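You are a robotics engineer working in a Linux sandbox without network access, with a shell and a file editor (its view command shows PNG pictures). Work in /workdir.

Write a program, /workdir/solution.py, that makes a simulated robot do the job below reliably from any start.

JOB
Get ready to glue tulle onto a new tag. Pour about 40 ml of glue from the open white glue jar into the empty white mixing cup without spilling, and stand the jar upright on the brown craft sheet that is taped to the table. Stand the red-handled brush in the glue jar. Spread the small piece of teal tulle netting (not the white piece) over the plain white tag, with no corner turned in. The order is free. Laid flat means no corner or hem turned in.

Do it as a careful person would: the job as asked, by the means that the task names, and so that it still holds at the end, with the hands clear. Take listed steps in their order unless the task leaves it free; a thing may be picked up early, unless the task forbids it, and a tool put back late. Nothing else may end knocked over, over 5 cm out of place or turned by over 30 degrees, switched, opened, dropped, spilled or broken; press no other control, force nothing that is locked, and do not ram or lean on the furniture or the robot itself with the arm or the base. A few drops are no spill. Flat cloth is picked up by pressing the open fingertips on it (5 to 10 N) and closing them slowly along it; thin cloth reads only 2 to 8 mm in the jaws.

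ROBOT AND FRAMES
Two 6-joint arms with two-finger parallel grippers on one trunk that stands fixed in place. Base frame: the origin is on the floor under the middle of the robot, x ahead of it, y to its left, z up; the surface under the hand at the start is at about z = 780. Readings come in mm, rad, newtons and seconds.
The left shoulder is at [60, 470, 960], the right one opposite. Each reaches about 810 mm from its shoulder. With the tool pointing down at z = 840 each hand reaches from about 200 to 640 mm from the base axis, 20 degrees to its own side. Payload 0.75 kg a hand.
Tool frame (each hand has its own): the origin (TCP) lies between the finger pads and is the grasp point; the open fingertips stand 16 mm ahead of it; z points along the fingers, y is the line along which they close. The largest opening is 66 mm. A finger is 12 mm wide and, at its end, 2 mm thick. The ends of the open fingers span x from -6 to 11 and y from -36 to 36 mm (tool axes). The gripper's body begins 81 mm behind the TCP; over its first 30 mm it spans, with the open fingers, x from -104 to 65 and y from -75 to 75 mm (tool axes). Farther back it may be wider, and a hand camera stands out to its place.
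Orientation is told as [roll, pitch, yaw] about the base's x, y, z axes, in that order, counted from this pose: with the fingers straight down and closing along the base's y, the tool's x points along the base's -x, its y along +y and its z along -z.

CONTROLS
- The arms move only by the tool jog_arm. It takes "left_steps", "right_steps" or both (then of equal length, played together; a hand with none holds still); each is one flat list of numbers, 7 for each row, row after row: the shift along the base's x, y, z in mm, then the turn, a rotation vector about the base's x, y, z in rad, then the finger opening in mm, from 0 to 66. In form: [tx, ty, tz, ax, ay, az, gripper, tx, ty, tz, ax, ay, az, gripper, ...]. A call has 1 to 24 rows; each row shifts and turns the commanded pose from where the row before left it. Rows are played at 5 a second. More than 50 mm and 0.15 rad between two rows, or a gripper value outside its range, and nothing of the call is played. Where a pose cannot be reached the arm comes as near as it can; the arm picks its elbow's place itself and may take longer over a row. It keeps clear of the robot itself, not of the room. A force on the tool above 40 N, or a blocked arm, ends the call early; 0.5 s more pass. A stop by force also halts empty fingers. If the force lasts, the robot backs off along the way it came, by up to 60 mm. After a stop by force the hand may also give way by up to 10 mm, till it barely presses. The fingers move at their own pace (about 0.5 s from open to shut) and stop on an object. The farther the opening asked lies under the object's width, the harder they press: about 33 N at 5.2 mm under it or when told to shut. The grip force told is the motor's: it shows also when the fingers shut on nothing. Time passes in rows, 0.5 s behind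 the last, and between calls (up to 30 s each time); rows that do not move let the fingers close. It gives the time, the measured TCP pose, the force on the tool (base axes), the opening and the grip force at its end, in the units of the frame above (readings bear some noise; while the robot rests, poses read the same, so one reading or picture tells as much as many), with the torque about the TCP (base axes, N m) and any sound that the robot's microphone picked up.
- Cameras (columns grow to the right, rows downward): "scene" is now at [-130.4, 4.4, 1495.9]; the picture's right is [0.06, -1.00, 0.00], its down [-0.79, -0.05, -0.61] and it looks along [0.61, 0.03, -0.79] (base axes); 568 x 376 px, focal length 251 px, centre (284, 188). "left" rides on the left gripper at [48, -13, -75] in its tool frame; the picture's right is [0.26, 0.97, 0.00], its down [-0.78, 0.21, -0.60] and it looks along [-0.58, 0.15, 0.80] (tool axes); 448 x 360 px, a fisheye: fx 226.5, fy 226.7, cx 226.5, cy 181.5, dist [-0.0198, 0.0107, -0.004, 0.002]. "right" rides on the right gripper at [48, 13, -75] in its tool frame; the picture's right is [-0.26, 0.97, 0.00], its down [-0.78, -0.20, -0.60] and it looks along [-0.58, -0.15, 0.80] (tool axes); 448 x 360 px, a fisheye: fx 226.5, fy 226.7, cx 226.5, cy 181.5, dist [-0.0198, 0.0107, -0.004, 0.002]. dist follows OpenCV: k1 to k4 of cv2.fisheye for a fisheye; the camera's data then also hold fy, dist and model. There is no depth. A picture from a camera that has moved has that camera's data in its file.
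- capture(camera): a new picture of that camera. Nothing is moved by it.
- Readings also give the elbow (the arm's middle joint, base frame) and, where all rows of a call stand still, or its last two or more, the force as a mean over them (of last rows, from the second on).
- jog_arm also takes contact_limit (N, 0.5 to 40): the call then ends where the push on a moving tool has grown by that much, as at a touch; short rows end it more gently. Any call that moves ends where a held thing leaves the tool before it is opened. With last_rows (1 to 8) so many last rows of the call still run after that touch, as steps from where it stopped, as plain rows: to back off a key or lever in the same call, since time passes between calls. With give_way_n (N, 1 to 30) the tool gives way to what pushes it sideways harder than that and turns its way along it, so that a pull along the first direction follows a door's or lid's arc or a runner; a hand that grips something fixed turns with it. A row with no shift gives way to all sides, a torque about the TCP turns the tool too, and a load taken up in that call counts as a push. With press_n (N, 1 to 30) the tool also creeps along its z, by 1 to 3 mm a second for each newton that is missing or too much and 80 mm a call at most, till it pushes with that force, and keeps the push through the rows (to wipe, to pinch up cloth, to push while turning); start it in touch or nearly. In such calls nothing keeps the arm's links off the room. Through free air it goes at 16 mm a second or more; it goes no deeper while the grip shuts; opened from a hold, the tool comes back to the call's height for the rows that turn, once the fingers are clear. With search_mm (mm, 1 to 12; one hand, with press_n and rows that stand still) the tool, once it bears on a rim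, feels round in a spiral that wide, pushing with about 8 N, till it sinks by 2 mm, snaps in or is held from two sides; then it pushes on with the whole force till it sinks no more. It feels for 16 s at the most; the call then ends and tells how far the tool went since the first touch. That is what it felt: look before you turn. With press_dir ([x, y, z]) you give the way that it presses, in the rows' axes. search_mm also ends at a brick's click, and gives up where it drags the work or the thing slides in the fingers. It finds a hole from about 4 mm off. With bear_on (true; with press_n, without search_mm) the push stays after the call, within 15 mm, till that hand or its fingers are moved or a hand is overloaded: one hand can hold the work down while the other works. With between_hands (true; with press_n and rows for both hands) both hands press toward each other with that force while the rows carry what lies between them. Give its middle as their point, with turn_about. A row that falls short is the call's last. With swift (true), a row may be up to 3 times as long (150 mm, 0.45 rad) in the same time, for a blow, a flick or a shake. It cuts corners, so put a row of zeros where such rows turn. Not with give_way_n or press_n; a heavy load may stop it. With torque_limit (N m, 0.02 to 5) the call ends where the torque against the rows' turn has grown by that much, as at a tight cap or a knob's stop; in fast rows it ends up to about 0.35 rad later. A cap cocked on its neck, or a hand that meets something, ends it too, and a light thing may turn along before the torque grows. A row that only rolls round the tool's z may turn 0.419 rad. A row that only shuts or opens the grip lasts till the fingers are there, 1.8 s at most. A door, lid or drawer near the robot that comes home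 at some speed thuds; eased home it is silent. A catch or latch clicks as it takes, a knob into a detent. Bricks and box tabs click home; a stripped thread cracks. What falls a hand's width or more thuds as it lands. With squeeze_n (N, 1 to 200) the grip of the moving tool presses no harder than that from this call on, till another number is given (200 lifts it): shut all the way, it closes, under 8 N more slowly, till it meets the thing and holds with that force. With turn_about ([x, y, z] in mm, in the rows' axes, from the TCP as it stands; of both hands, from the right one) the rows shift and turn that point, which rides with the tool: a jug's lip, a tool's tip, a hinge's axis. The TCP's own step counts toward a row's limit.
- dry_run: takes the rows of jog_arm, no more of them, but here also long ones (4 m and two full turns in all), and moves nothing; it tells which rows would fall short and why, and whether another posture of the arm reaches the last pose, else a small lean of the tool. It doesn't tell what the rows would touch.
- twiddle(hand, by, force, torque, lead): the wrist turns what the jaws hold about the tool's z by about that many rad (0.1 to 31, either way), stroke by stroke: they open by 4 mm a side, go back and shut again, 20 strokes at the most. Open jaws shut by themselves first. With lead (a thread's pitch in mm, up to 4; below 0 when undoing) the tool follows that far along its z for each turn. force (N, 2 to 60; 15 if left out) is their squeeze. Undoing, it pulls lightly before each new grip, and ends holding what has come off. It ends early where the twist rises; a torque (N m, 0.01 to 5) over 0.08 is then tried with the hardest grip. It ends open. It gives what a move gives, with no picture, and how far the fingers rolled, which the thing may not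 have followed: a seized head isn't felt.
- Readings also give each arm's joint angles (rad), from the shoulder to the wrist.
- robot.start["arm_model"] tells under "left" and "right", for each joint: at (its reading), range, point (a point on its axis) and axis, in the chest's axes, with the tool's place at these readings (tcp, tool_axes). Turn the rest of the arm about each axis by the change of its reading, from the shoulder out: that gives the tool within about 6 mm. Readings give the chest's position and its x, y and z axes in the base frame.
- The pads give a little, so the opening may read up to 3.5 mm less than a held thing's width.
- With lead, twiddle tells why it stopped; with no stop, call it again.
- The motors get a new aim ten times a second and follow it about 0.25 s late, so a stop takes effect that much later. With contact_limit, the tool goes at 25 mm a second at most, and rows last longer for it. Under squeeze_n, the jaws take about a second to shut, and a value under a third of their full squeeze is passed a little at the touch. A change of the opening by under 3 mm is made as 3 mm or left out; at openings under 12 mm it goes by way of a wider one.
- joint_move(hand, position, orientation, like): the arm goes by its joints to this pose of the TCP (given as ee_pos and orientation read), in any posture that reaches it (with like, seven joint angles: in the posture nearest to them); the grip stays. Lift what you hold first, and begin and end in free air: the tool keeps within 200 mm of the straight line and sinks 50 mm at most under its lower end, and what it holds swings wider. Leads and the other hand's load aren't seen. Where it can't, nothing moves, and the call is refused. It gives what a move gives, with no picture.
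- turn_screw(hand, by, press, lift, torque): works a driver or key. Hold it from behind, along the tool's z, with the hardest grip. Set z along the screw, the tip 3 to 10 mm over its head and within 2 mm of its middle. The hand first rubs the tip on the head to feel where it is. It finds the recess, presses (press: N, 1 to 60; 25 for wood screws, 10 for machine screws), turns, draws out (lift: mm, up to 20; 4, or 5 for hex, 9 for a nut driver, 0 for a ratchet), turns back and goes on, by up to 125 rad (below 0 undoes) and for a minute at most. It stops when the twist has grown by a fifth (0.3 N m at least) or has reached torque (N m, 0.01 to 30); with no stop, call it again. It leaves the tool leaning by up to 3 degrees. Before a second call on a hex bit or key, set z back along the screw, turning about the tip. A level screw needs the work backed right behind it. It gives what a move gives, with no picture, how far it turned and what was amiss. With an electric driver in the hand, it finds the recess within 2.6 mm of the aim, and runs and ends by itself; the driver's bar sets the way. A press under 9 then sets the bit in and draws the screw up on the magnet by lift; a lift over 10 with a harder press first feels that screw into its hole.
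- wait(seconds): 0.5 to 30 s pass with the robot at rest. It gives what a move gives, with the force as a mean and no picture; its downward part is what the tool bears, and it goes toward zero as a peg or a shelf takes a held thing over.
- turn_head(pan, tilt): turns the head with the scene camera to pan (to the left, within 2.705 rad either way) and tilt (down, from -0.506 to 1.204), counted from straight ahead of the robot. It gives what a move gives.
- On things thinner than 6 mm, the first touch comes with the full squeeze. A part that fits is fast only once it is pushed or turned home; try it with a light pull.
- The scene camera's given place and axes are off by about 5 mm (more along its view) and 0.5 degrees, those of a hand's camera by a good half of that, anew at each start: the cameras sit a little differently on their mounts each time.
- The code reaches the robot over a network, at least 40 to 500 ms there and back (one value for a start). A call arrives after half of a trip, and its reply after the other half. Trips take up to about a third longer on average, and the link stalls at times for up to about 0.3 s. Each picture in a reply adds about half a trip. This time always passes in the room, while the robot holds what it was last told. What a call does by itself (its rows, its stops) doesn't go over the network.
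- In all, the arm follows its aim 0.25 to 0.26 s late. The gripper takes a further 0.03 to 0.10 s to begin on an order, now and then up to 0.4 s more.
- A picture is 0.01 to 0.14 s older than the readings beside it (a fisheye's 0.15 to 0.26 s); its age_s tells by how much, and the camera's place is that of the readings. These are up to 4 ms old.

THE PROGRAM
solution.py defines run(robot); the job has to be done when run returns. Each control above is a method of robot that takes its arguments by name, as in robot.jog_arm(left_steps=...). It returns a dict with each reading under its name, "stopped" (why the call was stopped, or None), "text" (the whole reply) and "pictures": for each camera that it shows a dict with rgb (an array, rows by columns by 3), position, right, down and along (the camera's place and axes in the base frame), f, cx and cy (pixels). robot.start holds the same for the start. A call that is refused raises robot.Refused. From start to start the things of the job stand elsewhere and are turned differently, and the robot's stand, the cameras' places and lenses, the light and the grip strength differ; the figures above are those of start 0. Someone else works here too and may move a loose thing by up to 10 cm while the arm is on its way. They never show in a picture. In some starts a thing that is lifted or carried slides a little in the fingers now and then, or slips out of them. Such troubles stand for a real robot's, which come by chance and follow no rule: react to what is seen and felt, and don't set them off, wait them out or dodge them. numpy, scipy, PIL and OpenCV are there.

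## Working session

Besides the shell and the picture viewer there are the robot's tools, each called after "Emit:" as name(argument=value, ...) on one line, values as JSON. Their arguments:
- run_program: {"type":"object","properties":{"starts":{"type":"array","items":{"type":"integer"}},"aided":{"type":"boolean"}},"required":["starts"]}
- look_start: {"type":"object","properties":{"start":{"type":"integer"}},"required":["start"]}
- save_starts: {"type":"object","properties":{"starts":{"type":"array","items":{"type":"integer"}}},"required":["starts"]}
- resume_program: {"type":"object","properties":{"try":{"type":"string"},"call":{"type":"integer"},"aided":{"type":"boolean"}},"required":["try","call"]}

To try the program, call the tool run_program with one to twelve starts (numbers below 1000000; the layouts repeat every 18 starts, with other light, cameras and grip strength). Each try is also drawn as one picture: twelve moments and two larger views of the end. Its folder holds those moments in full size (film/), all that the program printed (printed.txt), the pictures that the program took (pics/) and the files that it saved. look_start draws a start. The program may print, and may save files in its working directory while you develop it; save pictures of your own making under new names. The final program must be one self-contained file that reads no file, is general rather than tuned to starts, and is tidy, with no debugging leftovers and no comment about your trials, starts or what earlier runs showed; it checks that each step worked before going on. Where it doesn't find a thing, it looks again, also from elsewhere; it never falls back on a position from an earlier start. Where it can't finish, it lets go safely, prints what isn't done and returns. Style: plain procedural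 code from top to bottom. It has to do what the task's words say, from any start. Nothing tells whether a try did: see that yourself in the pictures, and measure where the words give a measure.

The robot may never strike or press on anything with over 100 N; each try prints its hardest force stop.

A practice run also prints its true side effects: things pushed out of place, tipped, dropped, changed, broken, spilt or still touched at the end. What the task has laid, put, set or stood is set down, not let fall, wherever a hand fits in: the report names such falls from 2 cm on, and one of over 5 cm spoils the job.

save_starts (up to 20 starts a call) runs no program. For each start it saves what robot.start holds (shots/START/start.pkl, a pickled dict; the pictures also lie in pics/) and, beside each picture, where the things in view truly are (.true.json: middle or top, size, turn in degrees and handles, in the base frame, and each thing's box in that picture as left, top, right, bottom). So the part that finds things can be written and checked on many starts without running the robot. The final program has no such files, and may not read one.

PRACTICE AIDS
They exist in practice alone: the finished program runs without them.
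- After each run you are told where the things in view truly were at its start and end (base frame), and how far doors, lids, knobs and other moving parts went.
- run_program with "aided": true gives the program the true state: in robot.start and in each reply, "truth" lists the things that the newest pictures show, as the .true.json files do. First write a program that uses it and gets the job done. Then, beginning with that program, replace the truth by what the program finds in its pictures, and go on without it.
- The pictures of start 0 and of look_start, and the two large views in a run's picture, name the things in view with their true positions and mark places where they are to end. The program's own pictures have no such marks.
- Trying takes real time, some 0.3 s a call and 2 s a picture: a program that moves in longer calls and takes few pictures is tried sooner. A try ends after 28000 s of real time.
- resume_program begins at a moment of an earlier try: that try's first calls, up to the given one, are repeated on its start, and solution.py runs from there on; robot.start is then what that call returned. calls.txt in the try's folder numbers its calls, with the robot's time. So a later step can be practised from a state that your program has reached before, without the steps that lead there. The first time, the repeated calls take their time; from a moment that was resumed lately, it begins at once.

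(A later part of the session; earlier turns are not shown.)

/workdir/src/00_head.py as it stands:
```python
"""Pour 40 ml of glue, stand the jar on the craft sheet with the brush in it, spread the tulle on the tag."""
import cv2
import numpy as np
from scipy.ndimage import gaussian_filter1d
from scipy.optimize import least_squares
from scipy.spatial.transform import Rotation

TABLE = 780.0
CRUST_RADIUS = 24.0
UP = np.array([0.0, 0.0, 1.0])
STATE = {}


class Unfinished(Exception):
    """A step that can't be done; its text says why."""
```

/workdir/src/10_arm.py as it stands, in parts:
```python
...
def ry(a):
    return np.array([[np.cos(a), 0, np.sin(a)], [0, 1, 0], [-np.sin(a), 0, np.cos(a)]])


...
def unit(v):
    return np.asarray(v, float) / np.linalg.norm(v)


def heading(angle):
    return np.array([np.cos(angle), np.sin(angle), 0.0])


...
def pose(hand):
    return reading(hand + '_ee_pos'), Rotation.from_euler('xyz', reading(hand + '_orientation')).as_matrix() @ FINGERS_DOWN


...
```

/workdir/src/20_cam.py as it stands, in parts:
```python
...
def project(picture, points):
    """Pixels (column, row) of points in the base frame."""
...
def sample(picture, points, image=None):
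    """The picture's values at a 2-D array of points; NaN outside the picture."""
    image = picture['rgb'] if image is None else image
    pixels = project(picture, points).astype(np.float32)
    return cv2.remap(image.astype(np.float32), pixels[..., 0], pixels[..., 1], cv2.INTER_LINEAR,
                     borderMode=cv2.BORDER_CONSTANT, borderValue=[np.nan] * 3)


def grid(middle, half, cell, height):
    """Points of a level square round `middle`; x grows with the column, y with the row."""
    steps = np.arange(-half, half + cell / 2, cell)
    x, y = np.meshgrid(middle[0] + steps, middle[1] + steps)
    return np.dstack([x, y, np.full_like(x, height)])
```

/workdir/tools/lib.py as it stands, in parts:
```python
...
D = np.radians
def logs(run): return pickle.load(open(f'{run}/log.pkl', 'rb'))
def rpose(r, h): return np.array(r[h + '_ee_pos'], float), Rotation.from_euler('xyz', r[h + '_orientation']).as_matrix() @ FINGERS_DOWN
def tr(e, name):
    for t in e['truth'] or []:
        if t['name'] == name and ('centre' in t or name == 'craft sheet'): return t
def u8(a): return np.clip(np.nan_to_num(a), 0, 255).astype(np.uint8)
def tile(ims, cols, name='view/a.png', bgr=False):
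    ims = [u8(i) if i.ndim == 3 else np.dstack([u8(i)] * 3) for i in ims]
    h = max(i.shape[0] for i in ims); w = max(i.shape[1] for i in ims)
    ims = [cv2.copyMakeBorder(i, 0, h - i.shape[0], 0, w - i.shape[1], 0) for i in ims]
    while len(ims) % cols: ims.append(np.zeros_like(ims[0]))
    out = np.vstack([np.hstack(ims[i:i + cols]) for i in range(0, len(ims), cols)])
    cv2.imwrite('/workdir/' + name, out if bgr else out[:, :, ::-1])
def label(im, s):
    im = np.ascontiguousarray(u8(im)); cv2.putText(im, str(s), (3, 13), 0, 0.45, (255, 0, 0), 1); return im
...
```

View /workdir/view/a.png

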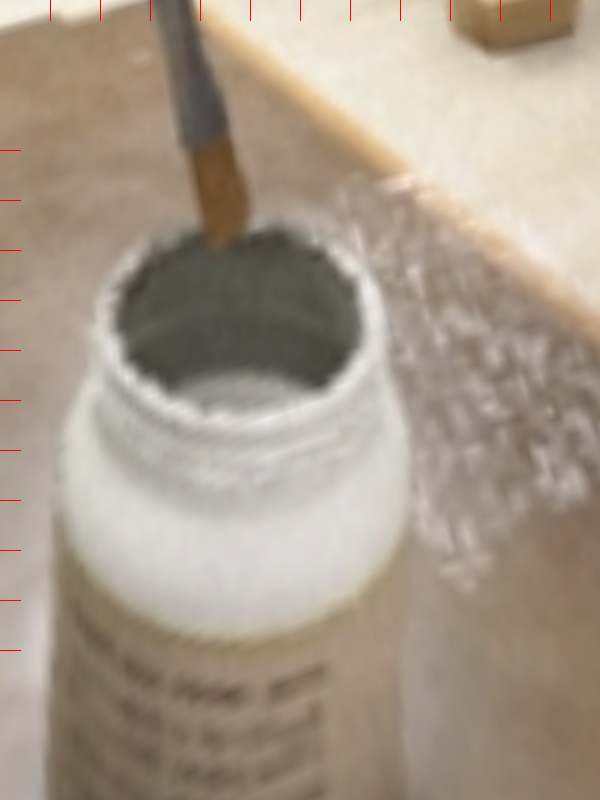

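```bash
cd /workdir
cat > /tmp/v.py <<'EOF'
exec(open('/workdir/tools/lib.py').read())
ims=[];ch=[];gr=[]
for run in sorted(glob.glob('runs/018_*')):
    L=logs(run); e=L[2]; pic=e['pic']
    G=grid([420,190],230,2.0,800)[:, 25:-25]
    f=sample(pic,G); 
    lg=np.log(np.nan_to_num(f)+10); b=lg[...,2]-lg[...,0]; g=lg.mean(2)
    ok=g>np.percentile(g,50); b0=np.median(b[ok]); g0=np.median(g[ok])
    ims.append(label(f,run[-2:]+f' {b0:.2f}')); ch.append(128+(cv2.GaussianBlur(b,(0,0),1)-b0)*700); gr.append(180+(g-g0)*250)
tile(ims+ch+gr,10)
EOF
python3 /tmp/v.py
```

```text
(no output)
```

View /workdir/view/a.png

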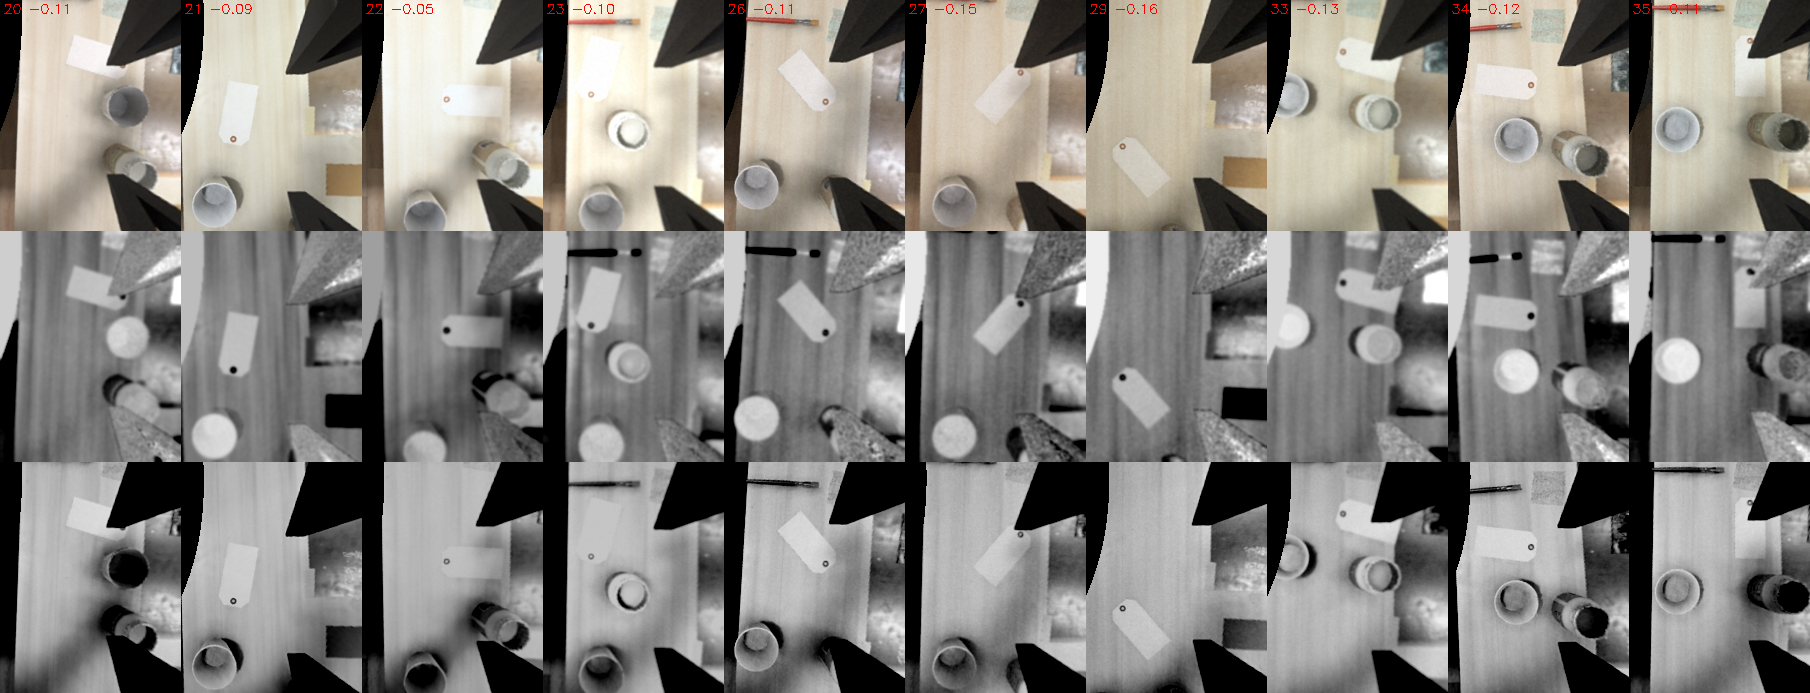

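```bash
cd /workdir && cat > /tmp/v.py <<'EOF'
exec(open('/workdir/tools/lib.py').read())
L=logs('runs/005_start0'); ims=[];ch=[]
for e in L:
    if e['tag'] in ('tilt45','tilt54','tilt62','tilt66','tilt70','tilt78','after') and not any(e['tag'] in x for x in ch):
        ch.append(e['tag']); f=e['pic']['rgb'].astype(np.float32)
        lg=np.log(cv2.GaussianBlur(f,(0,0),0.8)+10); b=lg[...,2]-lg[...,0]
        uv=project(e['pic'],np.array([362,340,820.])); x=int(np.clip(uv[0]-110,0,228)); y=int(np.clip(uv[1]-110,0,140))
        ims.append(np.vstack([label(f[y:y+220,x:x+220],e['tag']),np.dstack([u8(128+b[y:y+220,x:x+220]*800)]*3)]))
tile([cv2.resize(i,None,fx=1.15,fy=1.15) for i in ims],7)
EOF
python3 /tmp/v.py
```

```text
(no output)
```

View /workdir/view/a.png

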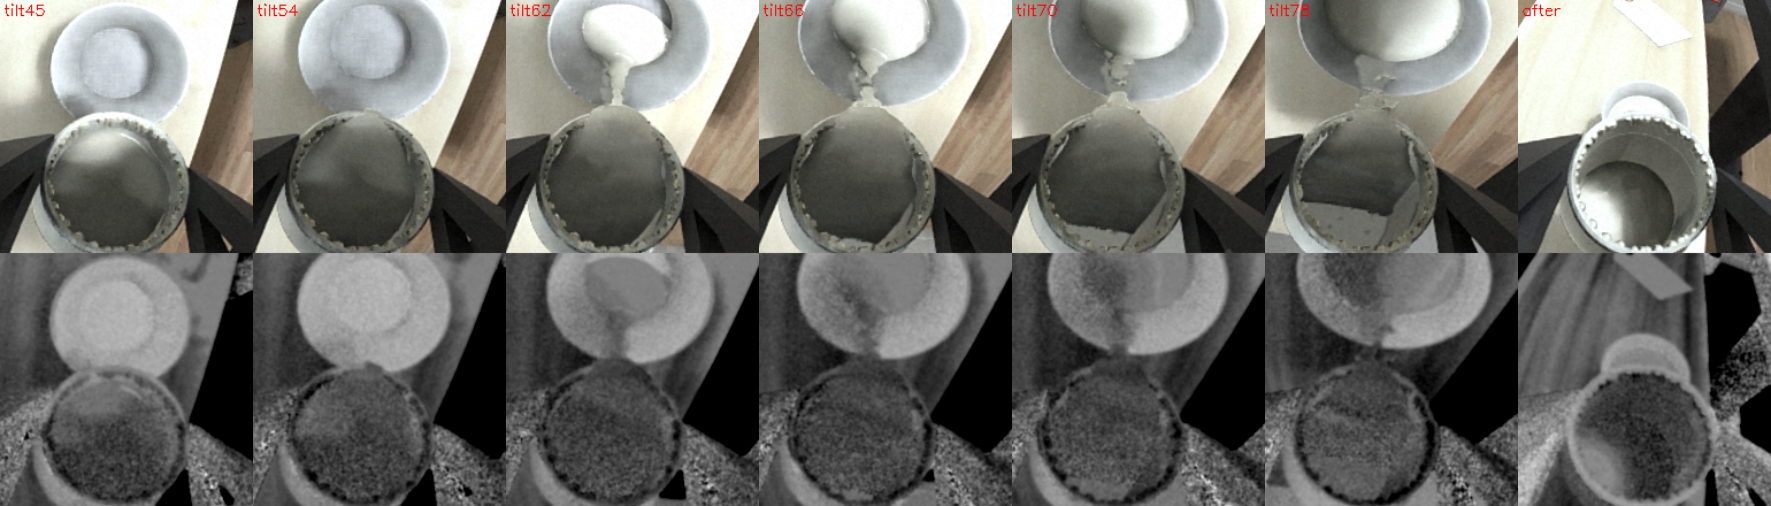

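```bash
cd /workdir && cat > /tmp/v.py <<'EOF'
exec(open('/workdir/tools/lib.py').read())
def ch(pic):
    lg=np.log(cv2.GaussianBlur(pic['rgb'].astype(np.float32),(0,0),0.7)+10); return np.dstack([lg.mean(2),lg[...,2]-lg[...,0],lg[...,1]-lg[...,0]])
rows=[[],[]]
items=[(r,[e for e in logs(r) if e['tag']=='tulle'][0]) for r in sorted(glob.glob('runs/018_*'))[:5]]
for r in sorted(glob.glob('runs/017_*')):
    E=[e for e in logs(r) if e['tag']=='up']
    if E: items.append((r,E[-1]))
for r,e in items[:10]:
    t=min([t for t in e['truth'] if t['name']=='tulle piece'],key=lambda t:t['centre'][0])
    G=grid(t['centre'],80,0.9,782); f=sample(e['pic'],G); c=np.nan_to_num(sample(e['pic'],G,ch(e['pic']))); k=cv2.GaussianBlur(c[...,2],(0,0),1.5)
    rows[0].append(label(f,f"{r[5:8]} {r.split('start')[1]} {t['lies_open']}")); rows[1].append(60+(k-np.median(k))*1200)
tile(rows[0]+rows[1],10)
a=cv2.imread('view/a.png')
ims=[]
for r in sorted(glob.glob('runs/018_*'))[:4]:
    L=logs(r); e=[e for e in L if e['tag']=='tag'][0]; t=tr(e,'white chipboard tag'); y=D(t['yaw']+90)
    s=np.arange(-90,90,.4); u=np.arange(-50,50,.4); P=np.array(t['centre'])+s[None,:,None]*heading(y)+u[:,None,None]*heading(y+np.pi/2)
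    ims.append(sample(e['pic'],P))
for r in sorted(glob.glob('runs/018_*'))[:4]:
    L=logs(r); e=[e for e in L if e['tag']=='brush'][0]; t=tr(e,'glue brush')
    s=np.arange(-112.5,112.5,.5); u=np.arange(-25,25,.5); P=np.array(t['centre'])+s[None,:,None]*heading(0)+u[:,None,None]*heading(np.pi/2)
    ims.append(sample(e['pic'],P))
tile(ims,4); b=cv2.imread('view/a.png')[:350]
w=max(a.shape[1],b.shape[1]); cv2.imwrite('view/a.png',np.vstack([cv2.copyMakeBorder(i,0,0,0,w-i.shape[1],0) for i in (a,b)]))
EOF
python3 /tmp/v.py
```

```text
(no output)
```

View /workdir/view/a.png

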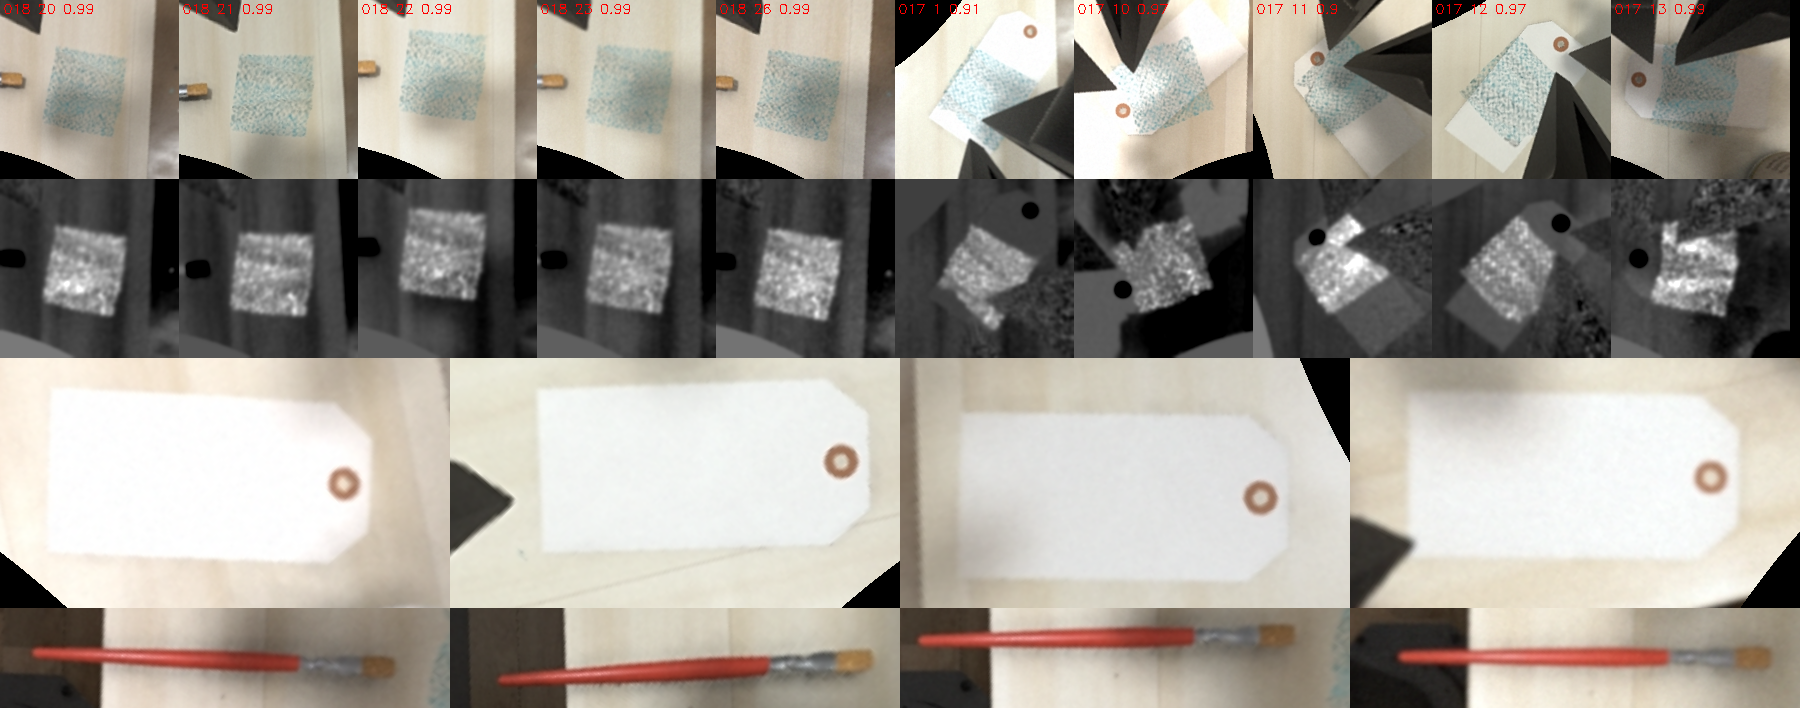

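```bash
cd /workdir && cat > src/20_cam.py <<'EOF'
# ---------------------------------------------------------------- pictures

CAMERA_PLACE = {'left': np.array([48.0, -13.0, -75.0]), 'right': np.array([48.0, 13.0, -75.0])}
FINGER_OUTLINES = np.array([[[9.1, -49.2, 2], [8.6, -33.6, 16], [-1.0, -33.5, 16], [-15.2, -37.6, -3]],
                            [[9.4, 49.3, 2], [8.8, 33.7, 16], [-0.6, 33.5, 16], [-4.9, 32.8, -3]]])
GREY, BLUE, GREEN = 0, 1, 2


def look(robot, camera):
    """A new picture, with its shades: the logarithms of grey, of blue over red and of green over red."""
    picture = dict(robot.capture(camera=camera)['pictures'][camera])
    for name in ('position', 'right', 'down', 'along'):
        picture[name] = np.array(picture[name], float)
    if camera in STATE['mount']:
        picture['position'] = picture['position'] + pose(camera)[1] @ STATE['mount'][camera]
    logs = np.log(cv2.GaussianBlur(picture['rgb'].astype(np.float32), (0, 0), 0.7) + 10)
    picture['shades'] = np.dstack([logs.mean(2), logs[..., 2] - logs[..., 0], logs[..., 1] - logs[..., 0]])
    return picture


def project(picture, points):
    """Pixels (column, row) of points in the base frame."""
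    d = np.asarray(points, float) - picture['position']
    x, y, z = d @ picture['right'], d @ picture['down'], d @ picture['along']
    if 'dist' in picture:
        off = np.hypot(x, y) + 1e-9
        angle = np.arctan2(off, z)
        scale = angle * np.polyval([*picture['dist'][::-1], 1.0], np.minimum(angle, 1.5) ** 2) / off
    else:
        scale = 1 / np.maximum(z, 1e-6)
    return np.stack([picture['cx'] + picture['f'] * x * scale,
                     picture['cy'] + picture.get('fy', picture['f']) * y * scale], -1)


def sample(picture, points, image=None):
    """The picture's shades, or an image's values, at a 2-D array of points; NaN outside the picture."""
    image = picture['shades'] if image is None else image
    pixels = project(picture, points).astype(np.float32)
    return cv2.remap(image.astype(np.float32), pixels[..., 0], pixels[..., 1], cv2.INTER_LINEAR,
                     borderMode=cv2.BORDER_CONSTANT, borderValue=[np.nan] * 3)


def grid(middle, half, cell, across=(1, 0, 0), along=(0, 1, 0)):
    """Points of a square round `middle`: columns run `across`, rows `along`."""
    steps = np.arange(-int(half / cell), int(half / cell) + 1) * cell
    return middle + steps[None, :, None] * np.array(across) + steps[:, None, None] * np.array(along)


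def on_plane(picture, points, through, normal=UP):
    """Where the lines of sight to the points cross a plane."""
    sight = points - picture['position']
    return picture['position'] + sight * ((through - picture['position']) @ normal / (sight @ normal))[..., None]


def rescaled(picture, point, scale):
    """Where a thing truly is that looks `scale` times too large when taken to be at `point`."""
    return picture['position'] + (point - picture['position']) / scale


def against_table(picture, middle):
    """The picture's shades less those of the bare table round `middle`."""
    points = grid(np.r_[middle[:2], TABLE], 240, 6)
    near = sample(picture, points)[points[..., 0] < 560]
    near = near[np.isfinite(near[:, GREY])]
    if len(near) < 50:
        return picture['shades'] * np.nan
    return picture['shades'] - np.median(near[near[:, GREY] >= np.percentile(near[:, GREY], 60)], 0)


def smooth(values, sigma):
    """A blur that leaves NaN out."""
    known = np.isfinite(values).astype(np.float32)
    total = cv2.GaussianBlur(np.nan_to_num(values).astype(np.float32), (0, 0), sigma)
    return np.where(known > 0, total / (cv2.GaussianBlur(known, (0, 0), sigma) + 1e-6), np.nan)


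def patches(mask, least):
    """The connected parts of a mask with at least so many cells, the largest first."""
    _, labels, stats, _ = cv2.connectedComponentsWithStats(mask.astype(np.uint8))
    areas = stats[:, cv2.CC_STAT_AREA]
    return [labels == k for k in np.argsort(-areas) if k and areas[k] >= least]


def disc(radius):
    return cv2.getStructuringElement(cv2.MORPH_ELLIPSE, (2 * int(radius) + 1,) * 2)


def fit_mount(picture):
    """How far the left camera sits from its given place (tool axes), by the outline of the open fingers."""
    position, axes = pose('left')
    outline = np.vstack([np.linspace(finger[k], finger[k + 1], 12) for finger in FINGER_OUTLINES for k in range(3)])
    edges = np.hypot(*np.gradient(np.log(np.minimum(cv2.GaussianBlur(picture['rgb'].mean(2), (0, 0), 1.0), 170) + 40)))
    shift = np.zeros(3)
    for reach, step in ((9, 1.0), (1, 0.2)):
        steps = np.arange(-reach, reach + step / 2, step)
        shifts = shift + np.stack(np.meshgrid(steps, steps, steps), -1).reshape(-1, 1, 3)
        scores = sample(picture, position + (outline - shifts) @ axes.T, edges).mean(1)
        shift = shifts[scores.argmax(), 0]
    return shift, scores.max()


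EOF
cat > src/30_rings.py <<'EOF'
# ---------------------------------------------------------------- finding the jar and the cup

def spokes(normal, count):
    """Unit directions all round a normal."""
    across = unit(np.cross(normal, [0.3, 0.9, 0.1]))
    angles = np.arange(count) * 2 * np.pi / count
    return np.outer(np.cos(angles), across) + np.outer(np.sin(angles), np.cross(normal, across))


def circles(middle, radii, normal=UP, count=72):
    """Points of circles: one row for each angle, one column for each radius."""
    return middle + spokes(normal, count)[:, None, :] * np.atleast_1d(radii)[None, :, None]


def fit_rings(picture, rings, guess, search, normal=UP, allowed=None, spread=0.15):
    """Middle of concentric edges, and the share of them that shows.

    Each ring is an image that rises outward there, its radius and the slope (per mm) that counts as an edge.
    """
    cell = max(0.5, 0.8 * np.linalg.norm(guess - picture['position']) / picture['f'], search / 150)
    largest = max(ring[1] for ring in rings)
    points = grid(guess, search + 1.4 * largest, cell, *spokes(normal, 4)[:2])
    barred = np.linalg.norm(points - guess, axis=2) > search
    if allowed:
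        barred |= ~allowed(points)
    slopes = []
    for image, radius, clear in rings:
        slope_y, slope_x = (np.nan_to_num(g) / cell for g in np.gradient(sample(picture, points, image)))
        size = np.hypot(slope_x, slope_y) + clear
        slopes.append((slope_x / size, slope_y / size, radius))
    reach = int(1.35 * largest / cell)
    y, x = np.mgrid[-reach:reach + 1, -reach:reach + 1] * cell
    r = np.hypot(x, y) + 1e-6
    best = -1.0, guess
    for scale in np.exp(np.arange(-spread, spread + 0.001, 0.025)):
        score = 0
        for slope_x, slope_y, radius in slopes:
            band = np.exp(-0.5 * ((r - radius * scale) / max(0.8, cell)) ** 2)
            band /= band.sum() * len(rings)
            score = (score + cv2.filter2D(slope_x, -1, band * x / r, borderType=cv2.BORDER_CONSTANT)
                     + cv2.filter2D(slope_y, -1, band * y / r, borderType=cv2.BORDER_CONSTANT))
        score[barred] = -1
        place = np.unravel_index(score.argmax(), score.shape)
        if score[place] > best[0]:
            best = score[place], rescaled(picture, points[place], scale)
    return best[1], best[0]


def trace_ring(picture, image, guess, radius, reach, normal=UP):
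    """Middle and radius, in the plane through `guess`, of a round edge where the image rises outward.

    Also returns the share of the circle along which the edge was seen.
    """
    middle, directions, share = np.array(guess, float), spokes(normal, 120), 0.0
    across, along = spokes(normal, 4)[:2]
    for span in (reach, 2.5):
        radii = radius + np.arange(-span - 1.5, span + 1.5, 0.2)
        polar = sample(picture, circles(middle, radii, normal, 120), image)
        slope = gaussian_filter1d(gaussian_filter1d(polar, 1.0, 0, mode='wrap'), 3.0, 1, order=1)[:, 7:-7]
        seen = np.isfinite(slope).all(1)
        if seen.sum() < 30:
            return middle, radius, 0.0
        found = radii[7:-7][slope[seen].argmax(1)]
        terms = np.c_[directions[seen] @ across, directions[seen] @ along, np.ones(seen.sum())]
        fit = least_squares(lambda v: terms @ v - found, [0, 0, np.median(found)], loss='cauchy', f_scale=0.5)
        middle, radius = middle + fit.x[0] * across + fit.x[1] * along, fit.x[2]
        share = (np.abs(fit.fun) < 0.9).sum() / 120
    return middle, radius, share


def fit_crust(picture, guess, normal=UP, search=4.0):
    """Middle of the beaded ring of dried glue on the jar's lip, and how clearly it stands out."""
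    image = np.log(picture['rgb'].mean(2) + 25)
    radii = np.arange(15, 33, 0.15)
    middle, angles = np.array(guess, float), np.arange(256) * 2 * np.pi / 256
    across, along = spokes(normal, 4)[:2]
    for reach in (search, 1.5, 0.6):
        polar = np.nan_to_num(sample(picture, circles(middle, radii, normal, 256), image), nan=5.0)
        ripple = gaussian_filter1d(polar, 1.0, 0, mode='wrap') - gaussian_filter1d(polar, 2.0, 0, mode='wrap')
        ripple = gaussian_filter1d(np.sqrt(gaussian_filter1d(ripple ** 2, 3, 0, mode='wrap')), 1.5, 1)
        ripple /= ripple + np.percentile(ripple, 93) + 1e-9
        best = None
        for u in np.linspace(-reach, reach, 13):
            for v in np.linspace(-reach, reach, 13):
                shift = np.round((u * np.cos(angles) + v * np.sin(angles)) / 0.15).astype(int)
                columns = np.clip(np.arange(30, 90) + shift[:, None], 0, len(radii) - 1)
                profile = np.take_along_axis(ripple, columns, 1).mean(0)
                if best is None or profile.max() > best[0].max():
                    best = profile, u, v
        profile, u, v = best
        weight = np.maximum(profile - (0.7 * profile.max() + 0.3 * np.median(profile)), 0) + 1e-9
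        radius = weight @ radii[30:90] / weight.sum()
        middle = rescaled(picture, middle + u * across + v * along, radius / CRUST_RADIUS)
    return middle, profile.max() - np.median(profile)


def within_rim(picture, shades, middle, radii):
    """Median shades on circles round a point."""
    return np.nanmedian(np.nan_to_num(sample(picture, circles(middle, radii), shades), nan=-3), (0, 1))


def find_cup(picture, near, search):
    """The middle of the cup's rim, which is bluer than all round it."""
    shades = against_table(picture, near)
    blue = np.where(shades[..., GREY] > -1.25, np.clip(shades[..., BLUE], -0.03, 0.3), np.nan)
    middle, share = fit_rings(picture, [(-blue, CUP_RADIUS, 0.01)], np.r_[near[:2], TABLE + CUP_HEIGHT], search,
                              allowed=on_workplace, spread=0.1)
    if share < 0.36 or within_rim(picture, shades, middle, [33, 35])[BLUE] < 0.075:
        return None
    return dict(at=middle, score=share)


def find_jar(picture, near, search):
    """The middle of the jar's mouth: a pale ring, darker inside and less blue outside."""
    shades = against_table(picture, near)
    blue = np.clip(shades[..., BLUE], -0.1, 0.15)
    guess = np.r_[near[:2], TABLE + JAR_HEIGHT]
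    cup = find_cup(picture, near, search + 60)
    cup_at = on_plane(picture, cup['at'], guess) if cup else guess + 1e4

    def allowed(points):
        return on_workplace(points) & (np.linalg.norm(points - cup_at, axis=2) > 45)

    middle, share = fit_rings(picture, [(shades[..., GREY], MOUTH_RADIUS, 0.03), (-blue, 31.0, 0.01)], guess, search,
                              allowed=allowed, spread=0.1)
    if share < 0.2:
        return None
    return dict(at=middle, score=share)


EOF
cat > src/35_flat.py <<'EOF'
# ---------------------------------------------------------------- finding the flat things

TAG_OUTLINE = np.array([[-66, -33], [50, -33], [66, -19], [66, 19], [50, 33], [-66, 33], [-66, -33]], float)
TAG_RING = 55.0
TULLE_SIDE = 72.0
HANDLE_LENGTH, HEAD_LENGTH = 135.0, 50.0


def on_workplace(points):
    """Whether points lie on the near part of the table, clear of the supplies along its back."""
    return (points[..., 0] > 200) & (points[..., 0] < 720)


def tag_contrast(picture, blue, ring, angles, scales, gap):
    """How much bluer tags of these poses are just inside their outline than just outside."""
    sides = [(a, b, int(np.linalg.norm(b - a) / 5)) for a, b in zip(TAG_OUTLINE[:-1], TAG_OUTLINE[1:])]
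    edge = np.vstack([np.linspace(a, b, n + 2)[1:-1] for a, b, n in sides]) - [TAG_RING, 0]
    outward = np.vstack([np.tile(unit(b - a)[::-1] * [1, -1], (n, 1)) for a, b, n in sides])
    along = np.stack([np.cos(angles), np.sin(angles), 0 * angles], -1)[:, None] * np.reshape(scales, (-1, 1, 1))
    across = np.cross(UP, along)
    inner, outer = (sample(picture, np.reshape(ring, (-1, 1, 3)) + p[:, :1] * along + p[:, 1:] * across, blue)
                    for p in (edge - gap * outward, edge + gap * outward))
    return np.nan_to_num(np.tanh((inner - outer) / 0.06)).mean(1)


def find_tag(picture, near, search):
    """The white tag, by its brown ring and its outline: its middle and the direction of its length."""
    shades = against_table(picture, near)
    blue = np.where(shades[..., GREY] > -1.0, shades[..., BLUE], np.nan)
    points = grid(np.r_[near[:2], TABLE + 1], search + 70, 1.5)
    flat = sample(picture, points, blue)
    spot = np.nan_to_num(smooth(flat, 7) - smooth(flat, 2.5)) * on_workplace(points)
    peaks = np.argwhere((spot == cv2.dilate(spot, disc(10))) & (spot > 0.04))
    angles, best = np.radians(np.arange(0, 360, 4.0)), None
    for row, column in sorted(peaks, key=lambda p: -spot[tuple(p)])[:25]:
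        scores = tag_contrast(picture, blue, points[row, column], angles, 1.0, 5.0)
        if best is None or scores.max() > best[0]:
            best = scores.max(), np.r_[points[row, column], angles[scores.argmax()], 1.0]
    if best is None or best[0] < 0.3:
        return None
    fit = best[1]
    for gap, size in ((4, 2), (3, 1.5), (2, 1), (1.5, 0.6), (1.5, 0.3), (1.5, 0.15)):
        trials = fit + size * np.array(list(product((-1, 0, 1), repeat=5))) * [1, 1, 0, 0.012, 0.014]
        scores = tag_contrast(picture, blue, trials[:, :3], trials[:, 3], trials[:, 4], gap)
        fit = trials[scores.argmax()]
    middle = rescaled(picture, fit[:3] - TAG_RING * fit[4] * heading(fit[3]), fit[4])
    return dict(at=middle, angle=fit[3], score=scores.max()) if scores.max() > 0.25 else None


def find_tulle(picture, near, search, height=TABLE + 2):
    """The teal tulle: its middle, its area and, for each side, the outward direction and the side's middle."""
    shades = against_table(picture, near)
    teal = shades[..., GREEN] - 0.3 * shades[..., BLUE]
    clear = cv2.erode((shades[..., GREY] > -0.9).astype(np.uint8), disc(2)) > 0
    points = grid(np.r_[near[:2], height], search + 60, 1.0)
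    flat = smooth(sample(picture, points, np.where(clear, teal, np.nan)), 2.0)
    grey = sample(picture, points, shades[..., GREY])
    mask = cv2.morphologyEx((flat > 0.027).astype(np.uint8), cv2.MORPH_CLOSE, disc(3))
    mask = cv2.morphologyEx(mask, cv2.MORPH_OPEN, disc(3)) & on_workplace(points)
    found = [part for part in patches(mask, 1500)
             if part.sum() < 8000 and np.nanmedian(grey[part]) > -0.55 and np.nanmedian(flat[part]) > 0.04]
    if not found:
        return None
    part = found[0]
    border = cv2.dilate(part.astype(np.uint8), disc(4)) > part
    box = cv2.minAreaRect(points[part][:, :2].astype(np.float32))
    middle, sides = np.r_[box[0], height], []
    for quarter in range(4):
        outward = heading(np.radians(box[2]) + quarter * np.pi / 2)
        offsets = points[part] - middle
        depth = (offsets @ outward)[np.abs(offsets @ np.cross(UP, outward)) < 15]
        sides.append((outward, middle + outward * (np.percentile(depth, 97) + 1.5 if len(depth) else 0)))
    return dict(at=middle, area=float(part.sum()), size=box[1], sides=sides, cells=points[part],
                score=np.isfinite(flat[border]).mean())


def red_line(picture, points):
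    """The points of a grid that show the brush's red handle, or None."""
    flat = sample(picture, points) - np.nanmedian(picture['shades'], (0, 1)) * [0, 1, 1]
    red = (flat[..., GREEN] < -0.55) & (flat[..., BLUE] - flat[..., GREEN] > -0.35)
    for part in patches(cv2.morphologyEx(red.astype(np.uint8), cv2.MORPH_CLOSE, disc(2)), 150):
        cells = points[part]
        _, spread, axes = np.linalg.svd(cells - cells.mean(0), full_matrices=False)
        if spread[0] > 4 * spread[1]:
            return cells, axes[0]
    return None


def find_brush(picture, near, search):
    """The lying brush: the middle of its handle and the direction toward its bristles."""
    handle = red_line(picture, grid(np.r_[near[:2], TABLE + 5], search + 90, 1.0))
    if handle is None:
        return None
    cells, along = handle
    first, last = np.percentile((cells - cells.mean(0)) @ along, [0.2, 99.8])
    if not 0.85 < (last - first) / HANDLE_LENGTH < 1.15:
        return None
    middle = rescaled(picture, cells.mean(0) + along * (first + last) / 2, (last - first + 1) / HANDLE_LENGTH)
    return dict(at=middle, along=along * -np.sign(first + last), score=1.0)


EOF
python3 - <<'EOF'
s=open('/workdir/src/00_head.py').read()
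s=s.replace("import cv2\n","from itertools import product\n\nimport cv2\n").replace("CRUST_RADIUS = 24.0\n","JAR_HEIGHT, CRUST_RADIUS, MOUTH_RADIUS = 85.0, 24.0, 22.5\nCUP_HEIGHT, CUP_RADIUS = 51.0, 39.0\n")
open('/workdir/src/00_head.py','w').write(s)
s=open('/workdir/tools/lib.py').read()
s+='''
class Replay:
    def __init__(s, e): s.e = e
    def capture(s, camera): return {'pictures': {camera: s.e['pic']}}
def again(e, mount=None):
    """The picture of a log entry as the program would get it (entries of new runs are already corrected)."""
    STATE['reply'] = e['reply']; STATE['mount'] = mount or {}
    return look(Replay(e), e['camera'])
def rgb(pic, P): return sample(pic, P, pic['rgb'])
'''
open('/workdir/tools/lib.py','w').write(s)
EOF
cat > /tmp/t.py <<'EOF'
exec(open('/workdir/tools/lib.py').read())
import time,warnings
F={'glue jar':find_jar,'mixing cup':find_cup,'white chipboard tag':find_tag,'tulle piece':find_tulle,'glue brush':find_brush}
for run in sorted(glob.glob('runs/018_*')):
    L=logs(run); T={}
    for e in L:
        for t in e['truth'] or []:
            if 'centre' in t and (t['name'] not in T or t['centre'][0]<T[t['name']][0]-30): T[t['name']]=np.array(t['centre'])
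    m,s=fit_mount(again(L[2])); m2,s2=fit_mount(again(L[5])); print(run,m,round(s,3),m2,round(s2,3))
    for n,f in F.items():
        out=[]
        for e in L[1:8]:
            pic=again(e,{'left':m}); c=on_plane(pic,pic['position']+rpose(e['reply'],'left')[1]@ry(-D(12))@UP,np.array([0,0,780.]))
            r=f(pic,c,220)
            if r is None: out.append('     -    '); continue
            d=np.linalg.norm((r['at']-T[n]-(np.array([-25,0,0]) if 'brush' in n else 0))[:2]) if n in T else 99
            out.append(f"{'!' if d>35 else ' '}{d:3.0f} {r['score']:.2f} ")
        print('  ',n.split()[-1 if n!='tulle piece' else 0].ljust(6),'|'.join(out))
EOF
time python3 /tmp/t.py
```

```text
runs/018_start20 [ 4.   3.2 -6.4] 0.255 [ 3.   1.4 -6. ] 0.256
   jar    !254 0.24 |!210 0.32 |!283 0.23 |!454 0.23 |!388 0.27 |!244 0.28 |   7 0.44 
   cup         -    |  11 0.57 |     -    |!159 0.38 |     -    |   9 0.61 |   5 0.64 
   tag         -    |   9 0.52 |!296 0.48 |!232 0.47 |  11 0.65 |   6 0.82 |!197 0.50 
   tulle       -    |!195 0.56 |!205 0.58 |   6 1.00 |  23 0.75 |!197 0.61 |!210 0.63 
   brush       -    |     -    |     -    |     -    |   5 1.00 |   8 1.00 |     -    
runs/018_start21 [-1.2 -4.4 -1.4] 0.268 [-3.  -4.4 -0.6] 0.296
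   jar       7 0.39 |!394 0.26 |!498 0.22 |!675 0.28 |!484 0.27 |!194 0.25 |!268 0.22 
   cup       6 0.52 |  10 0.64 |!507 0.40 |     -    |     -    |     -    |  10 0.64 
   tag       6 0.57 |   4 0.62 |!449 0.53 |!360 0.29 |     -    |   9 0.75 |     -    
   tulle       -    |     -    |!228 0.57 |   3 1.00 |   3 0.69 |!185 0.55 |     -    
   brush       -    |     -    |     -    |     -    |   5 1.00 |     -    |     -    
runs/018_start22 [ 4.4  1.  -2. ] 0.254 [ 3.4  1.4 -1. ] 0.256
   jar    !176 0.43 |!161 0.45 |!310 0.27 |!250 0.25 |!261 0.32 |   2 0.42 |!231 0.21 
   cup         -    |     -    |     -    |     -    |     -    |     -    |   6 0.60 
   tag      21 0.25 |  20 0.50 |!247 0.51 |!334 0.29 |!226 0.41 |   3 0.73 |!217 0.29 
   tulle       -    |     -    |!195 0.56 |!193 0.77 |!268 1.00 |!200 0.65 |     -    
   brush       -    |     -    |     -    |     -    |  11 1.00 |     -    |     -    
runs/018_start23 [ 0.8 -0.   1.4] 0.243 [-0.  -1.4  1.2] 0.227
   jar       6 0.41 |   6 0.40 |!291 0.24 |!211 0.28 |!195 0.30 |   1 0.41 |  21 0.23 
   cup       5 0.61 |   8 0.60 |     -    |     -    |     -    |     -    |   4 0.65 
   tag      11 0.61 |   5 0.64 |!322 0.35 |!407 0.30 |!305 0.34 |   3 0.79 |   6 0.63 
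   tulle       -    |!199 0.66 |!214 0.59 |!216 0.54 |!267 1.00 |     -    |     -    
   brush       -    |     -    |     -    |     -    |     -    |     -    |     -    
runs/018_start26 [-1.2  3.8 -1.2] 0.271 [-1.8  3.8 -0.8] 0.254
   jar      29 0.37 |!237 0.27 |!257 0.29 |!522 0.23 |!247 0.28 
   cup       3 0.56 |  14 0.65 |     -    |     -    |     -    
   tag       8 0.56 |   6 0.67 |!359 0.44 |!171 0.40 |  13 0.61 
   tulle       -    |!190 0.60 |!193 0.49 |   5 1.00 |  25 0.72 
   brush       -    |     -    |     -    |     -    |   4 1.00 
runs/018_start27 [ 2.2  0.2 -2.4] 0.272 [ 3.4 -1.4 -2. ] 0.269
   jar    !171 0.40 |!320 0.36 |!378 0.27 |!393 0.22 |!494 0.25 |!294 0.35 |   9 0.42 
   cup         -    |  15 0.61 |     -    |!391 0.37 |     -    |     -    |   6 0.65 
   tag       7 0.42 |  11 0.58 |!230 0.51 |!311 0.32 |  10 0.33 |   5 0.77 |!258 0.36 
   tulle       -    |!198 0.54 |!202 0.58 |!207 0.51 |  12 0.77 |!194 0.85 |     -    
   brush       -    |     -    |     -    |     -    |   5 1.00 |     -    |     -    
runs/018_start29 [-0.2  3.8 -2.4] 0.276 [ 0.4  1.6 -1.2] 0.286
   jar      17 0.41 |!437 0.24 |!489 0.23 |!518 0.25 |!624 0.25 |  20 0.39 |   5 0.41 
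   cup      14 0.62 |     -    |!631 0.38 |     -    |     -    |     -    |   4 0.65 
   tag      11 0.60 |  10 0.59 |!579 0.39 |!526 0.35 |!434 0.29 |   2 0.71 |   2 0.39 
   tulle       -    |     -    |!228 0.64 |   3 1.00 |  13 0.78 |     -    |     -    
   brush       -    |     -    |     -    |     -    |   2 1.00 |     -    |     -    
runs/018_start33 [-7.2  2.2  6.6] 0.236 [-7.2  1.8  7. ] 0.207
   jar    !137 0.29 |   3 0.46 |!140 0.24 |!360 0.25 |!159 0.28 |!142 0.30 |! 76 0.34 
   cup         -    |     -    |!403 0.41 |     -    |     -    |     -    |   4 0.64 
   tag    !591 0.26 |   5 0.56 |!189 0.50 |     -    |   4 0.65 |   4 0.82 |   7 0.53 
   tulle       -    |!215 0.44 |!244 0.66 |!225 0.54 |  22 0.68 |!203 0.62 |     -    
   brush       -    |     -    |     -    |     -    |     -    |     -    |     -    
runs/018_start34 [ 3.2  1.2 -3.2] 0.282 [ 3.  -0.4 -2.8] 0.274
   jar    !286 0.28 |  11 0.44 |  17 0.24 |!192 0.27 |!275 0.24 |  17 0.42 |!105 0.31 
   cup      17 0.62 |  13 0.61 |!349 0.38 |     -    |     -    |  13 0.57 |  13 0.62 
   tag      18 0.62 |  14 0.62 |!131 0.42 |!422 0.29 |  14 0.57 |  14 0.75 |  14 0.61 
   tulle       -    |     -    |!210 0.51 |   8 1.00 |  17 0.70 |   4 1.00 |!189 0.55 
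   brush       -    |     -    |     -    |     -    |  10 1.00 |     -    |   8 1.00 
runs/018_start35 [4.6 4.2 1.6] 0.281 [4.2 4.  3. ] 0.26
   jar    !357 0.27 |  18 0.46 |!132 0.27 |!421 0.25 |!145 0.30 |   6 0.39 |! 69 0.35 
   cup      20 0.63 |  15 0.64 |     -    |     -    |     -    |     -    |  14 0.64 
   tag         -    |  22 0.54 |  12 0.46 |!265 0.35 |  17 0.70 |  14 0.84 |  13 0.64 
   tulle       -    |!194 0.50 |     -    |  14 1.00 |  19 0.79 |!195 0.69 |     -    
   brush       -    |     -    |     -    |     -    |  15 1.00 |     -    |     -    
real	0m41.626s
user	0m40.355s
sys	0m1.942s
```

```bash
cd /workdir && cat > /tmp/t2.py <<'EOF'
exec(open('/workdir/tools/lib.py').read())
ims=[]
def crop(run,i,f,name,search=220):
    L=logs(f'runs/018_start{run}'); e=L[i]; pic=again(e); c=on_plane(pic,pic['position']+rpose(e['reply'],'left')[1]@ry(-D(12))@UP,np.array([0,0,780.]))
    r=f(pic,c,search) if f else None
    at=r['at'] if r else np.array(name,float)
    G=grid(at,75,1.0); sh=against_table(pic,c)
    print(run,i,name,at,[within_rim(pic,sh,at,rr).round(2).tolist() for rr in ([5,10],[25,27],[33,35],[45,48])])
    ims.append(np.vstack([label(rgb(pic,G),f'{run} {i} {name}'),np.dstack([u8(128+sample(pic,G,sh[...,1])*600)]*3)]))
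np.set_printoptions(precision=2)
crop(22,1,find_jar,'jar');crop(27,1,find_jar,'jar');crop(20,2,find_jar,'jar');crop(33,7,find_jar,'jar');crop(23,7,find_jar,'jar');crop(21,3,find_cup,'cup');crop(20,3,find_tag,'tag');crop(20,7,find_tag,'tag');crop(22,5,find_tulle,'tulle');crop(27,6,find_tulle,'tulle');crop(22,4,None,[490,-51,782]);crop(33,4,None,[440,-51,782]);crop(33,5,None,[288,-55,785])
tile(ims,13)
EOF
python3 /tmp/t2.py
```

```text
22 1 jar [354.7  383.04 892.28] [[-0.1899999976158142, 0.09000000357627869, 0.019999999552965164], [-0.14000000059604645, 0.07000000029802322, 0.009999999776482582], [-0.10000000149011612, -0.009999999776482582, -0.009999999776482582], [-0.029999999329447746, -0.009999999776482582, -0.009999999776482582]]
27 1 jar [335.18 353.04 892.15] [[-0.17000000178813934, 0.05000000074505806, -0.009999999776482582], [-0.11999999731779099, 0.03999999910593033, -0.009999999776482582], [-0.10000000149011612, -0.03999999910593033, -0.029999999329447746], [-0.019999999552965164, -0.019999999552965164, -0.009999999776482582]]
20 2 jar [576.3   89.79 858.66] [[-1.090000033378601, 0.11999999731779099, 0.09000000357627869], [-0.6200000047683716, 0.20999999344348907, 0.11999999731779099], [-0.5099999904632568, 0.10000000149011612, 0.07000000029802322], [-0.3700000047683716, 0.009999999776482582, 0.0]]
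33 7 jar [472.01 112.47 879.65] [[-1.0199999809265137, 0.17000000178813934, 0.10000000149011612], [-0.4699999988079071, 0.1899999976158142, 0.10999999940395355], [-0.36000001430511475, 0.09000000357627869, 0.05999999865889549], [-0.4000000059604645, -0.009999999776482582, -0.019999999552965164]]
23 7 jar [389.19 231.26 856.64] [[-1.75, -0.019999999552965164, -0.019999999552965164], [-1.6100000143051147, -0.019999999552965164, -0.029999999329447746], [-1.5800000429153442, -0.05000000074505806, -0.029999999329447746], [-1.5800000429153442, -0.05999999865889549, -0.03999999910593033]]
21 3 cup [669.37   1.81 851.  ] [[-0.23000000417232513, 0.3799999952316284, 0.25999999046325684], [-0.1599999964237213, 0.2199999988079071, 0.12999999523162842], [-0.20000000298023224, 0.23000000417232513, 0.15000000596046448], [-0.4000000059604645, -0.10999999940395355, -0.05000000074505806]]
20 3 tag [752.66  92.78 780.81] [[-0.20999999344348907, 0.3199999928474426, 0.20000000298023224], [-0.23999999463558197, 0.15000000596046448, 0.10000000149011612], [-0.30000001192092896, 0.05000000074505806, 0.019999999552965164], [-0.33000001311302185, 0.0, 0.009999999776482582]]
20 7 tag [774.64  95.04 780.84] [[-0.17000000178813934, 0.23000000417232513, 0.15000000596046448], [-0.2800000011920929, 0.23999999463558197, 0.17000000178813934], [-0.2800000011920929, 0.12999999523162842, 0.09000000357627869], [-0.38999998569488525, -0.009999999776482582, 0.0]]
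22 5 tulle [ 578.56 -306.32  782.  ] [[-0.20999999344348907, 0.18000000715255737, 0.12999999523162842], [-0.09000000357627869, 0.029999999329447746, 0.019999999552965164], [-0.07999999821186066, -0.009999999776482582, -0.0], [-0.07999999821186066, -0.009999999776482582, -0.0]]
27 6 tulle [668.45  23.95 782.  ] [[-0.550000011920929, 0.1599999964237213, 0.10000000149011612], [-0.4000000059604645, 0.07999999821186066, 0.05000000074505806], [-0.4399999976158142, 0.07999999821186066, 0.05000000074505806], [-0.47999998927116394, 0.07000000029802322, 0.05000000074505806]]
22 4 [490, -51, 782] [490. -51. 782.] [[-0.3700000047683716, 0.07999999821186066, 0.07999999821186066], [-0.23999999463558197, 0.03999999910593033, 0.03999999910593033], [-0.20000000298023224, 0.019999999552965164, 0.029999999329447746], [-0.09000000357627869, -0.019999999552965164, -0.0]]
33 4 [440, -51, 782] [440. -51. 782.] [[-0.15000000596046448, 0.10999999940395355, 0.07999999821186066], [-0.10999999940395355, 0.10000000149011612, 0.07999999821186066], [-0.09000000357627869, 0.07999999821186066, 0.07000000029802322], [-0.009999999776482582, -0.0, 0.0]]
33 5 [288, -55, 785] [288. -55. 785.] [[-0.3199999928474426, -0.12999999523162842, -0.11999999731779099], [-0.07999999821186066, -0.009999999776482582, -0.009999999776482582], [-0.05000000074505806, -0.009999999776482582, -0.009999999776482582], [-0.029999999329447746, -0.009999999776482582, -0.009999999776482582]]
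```

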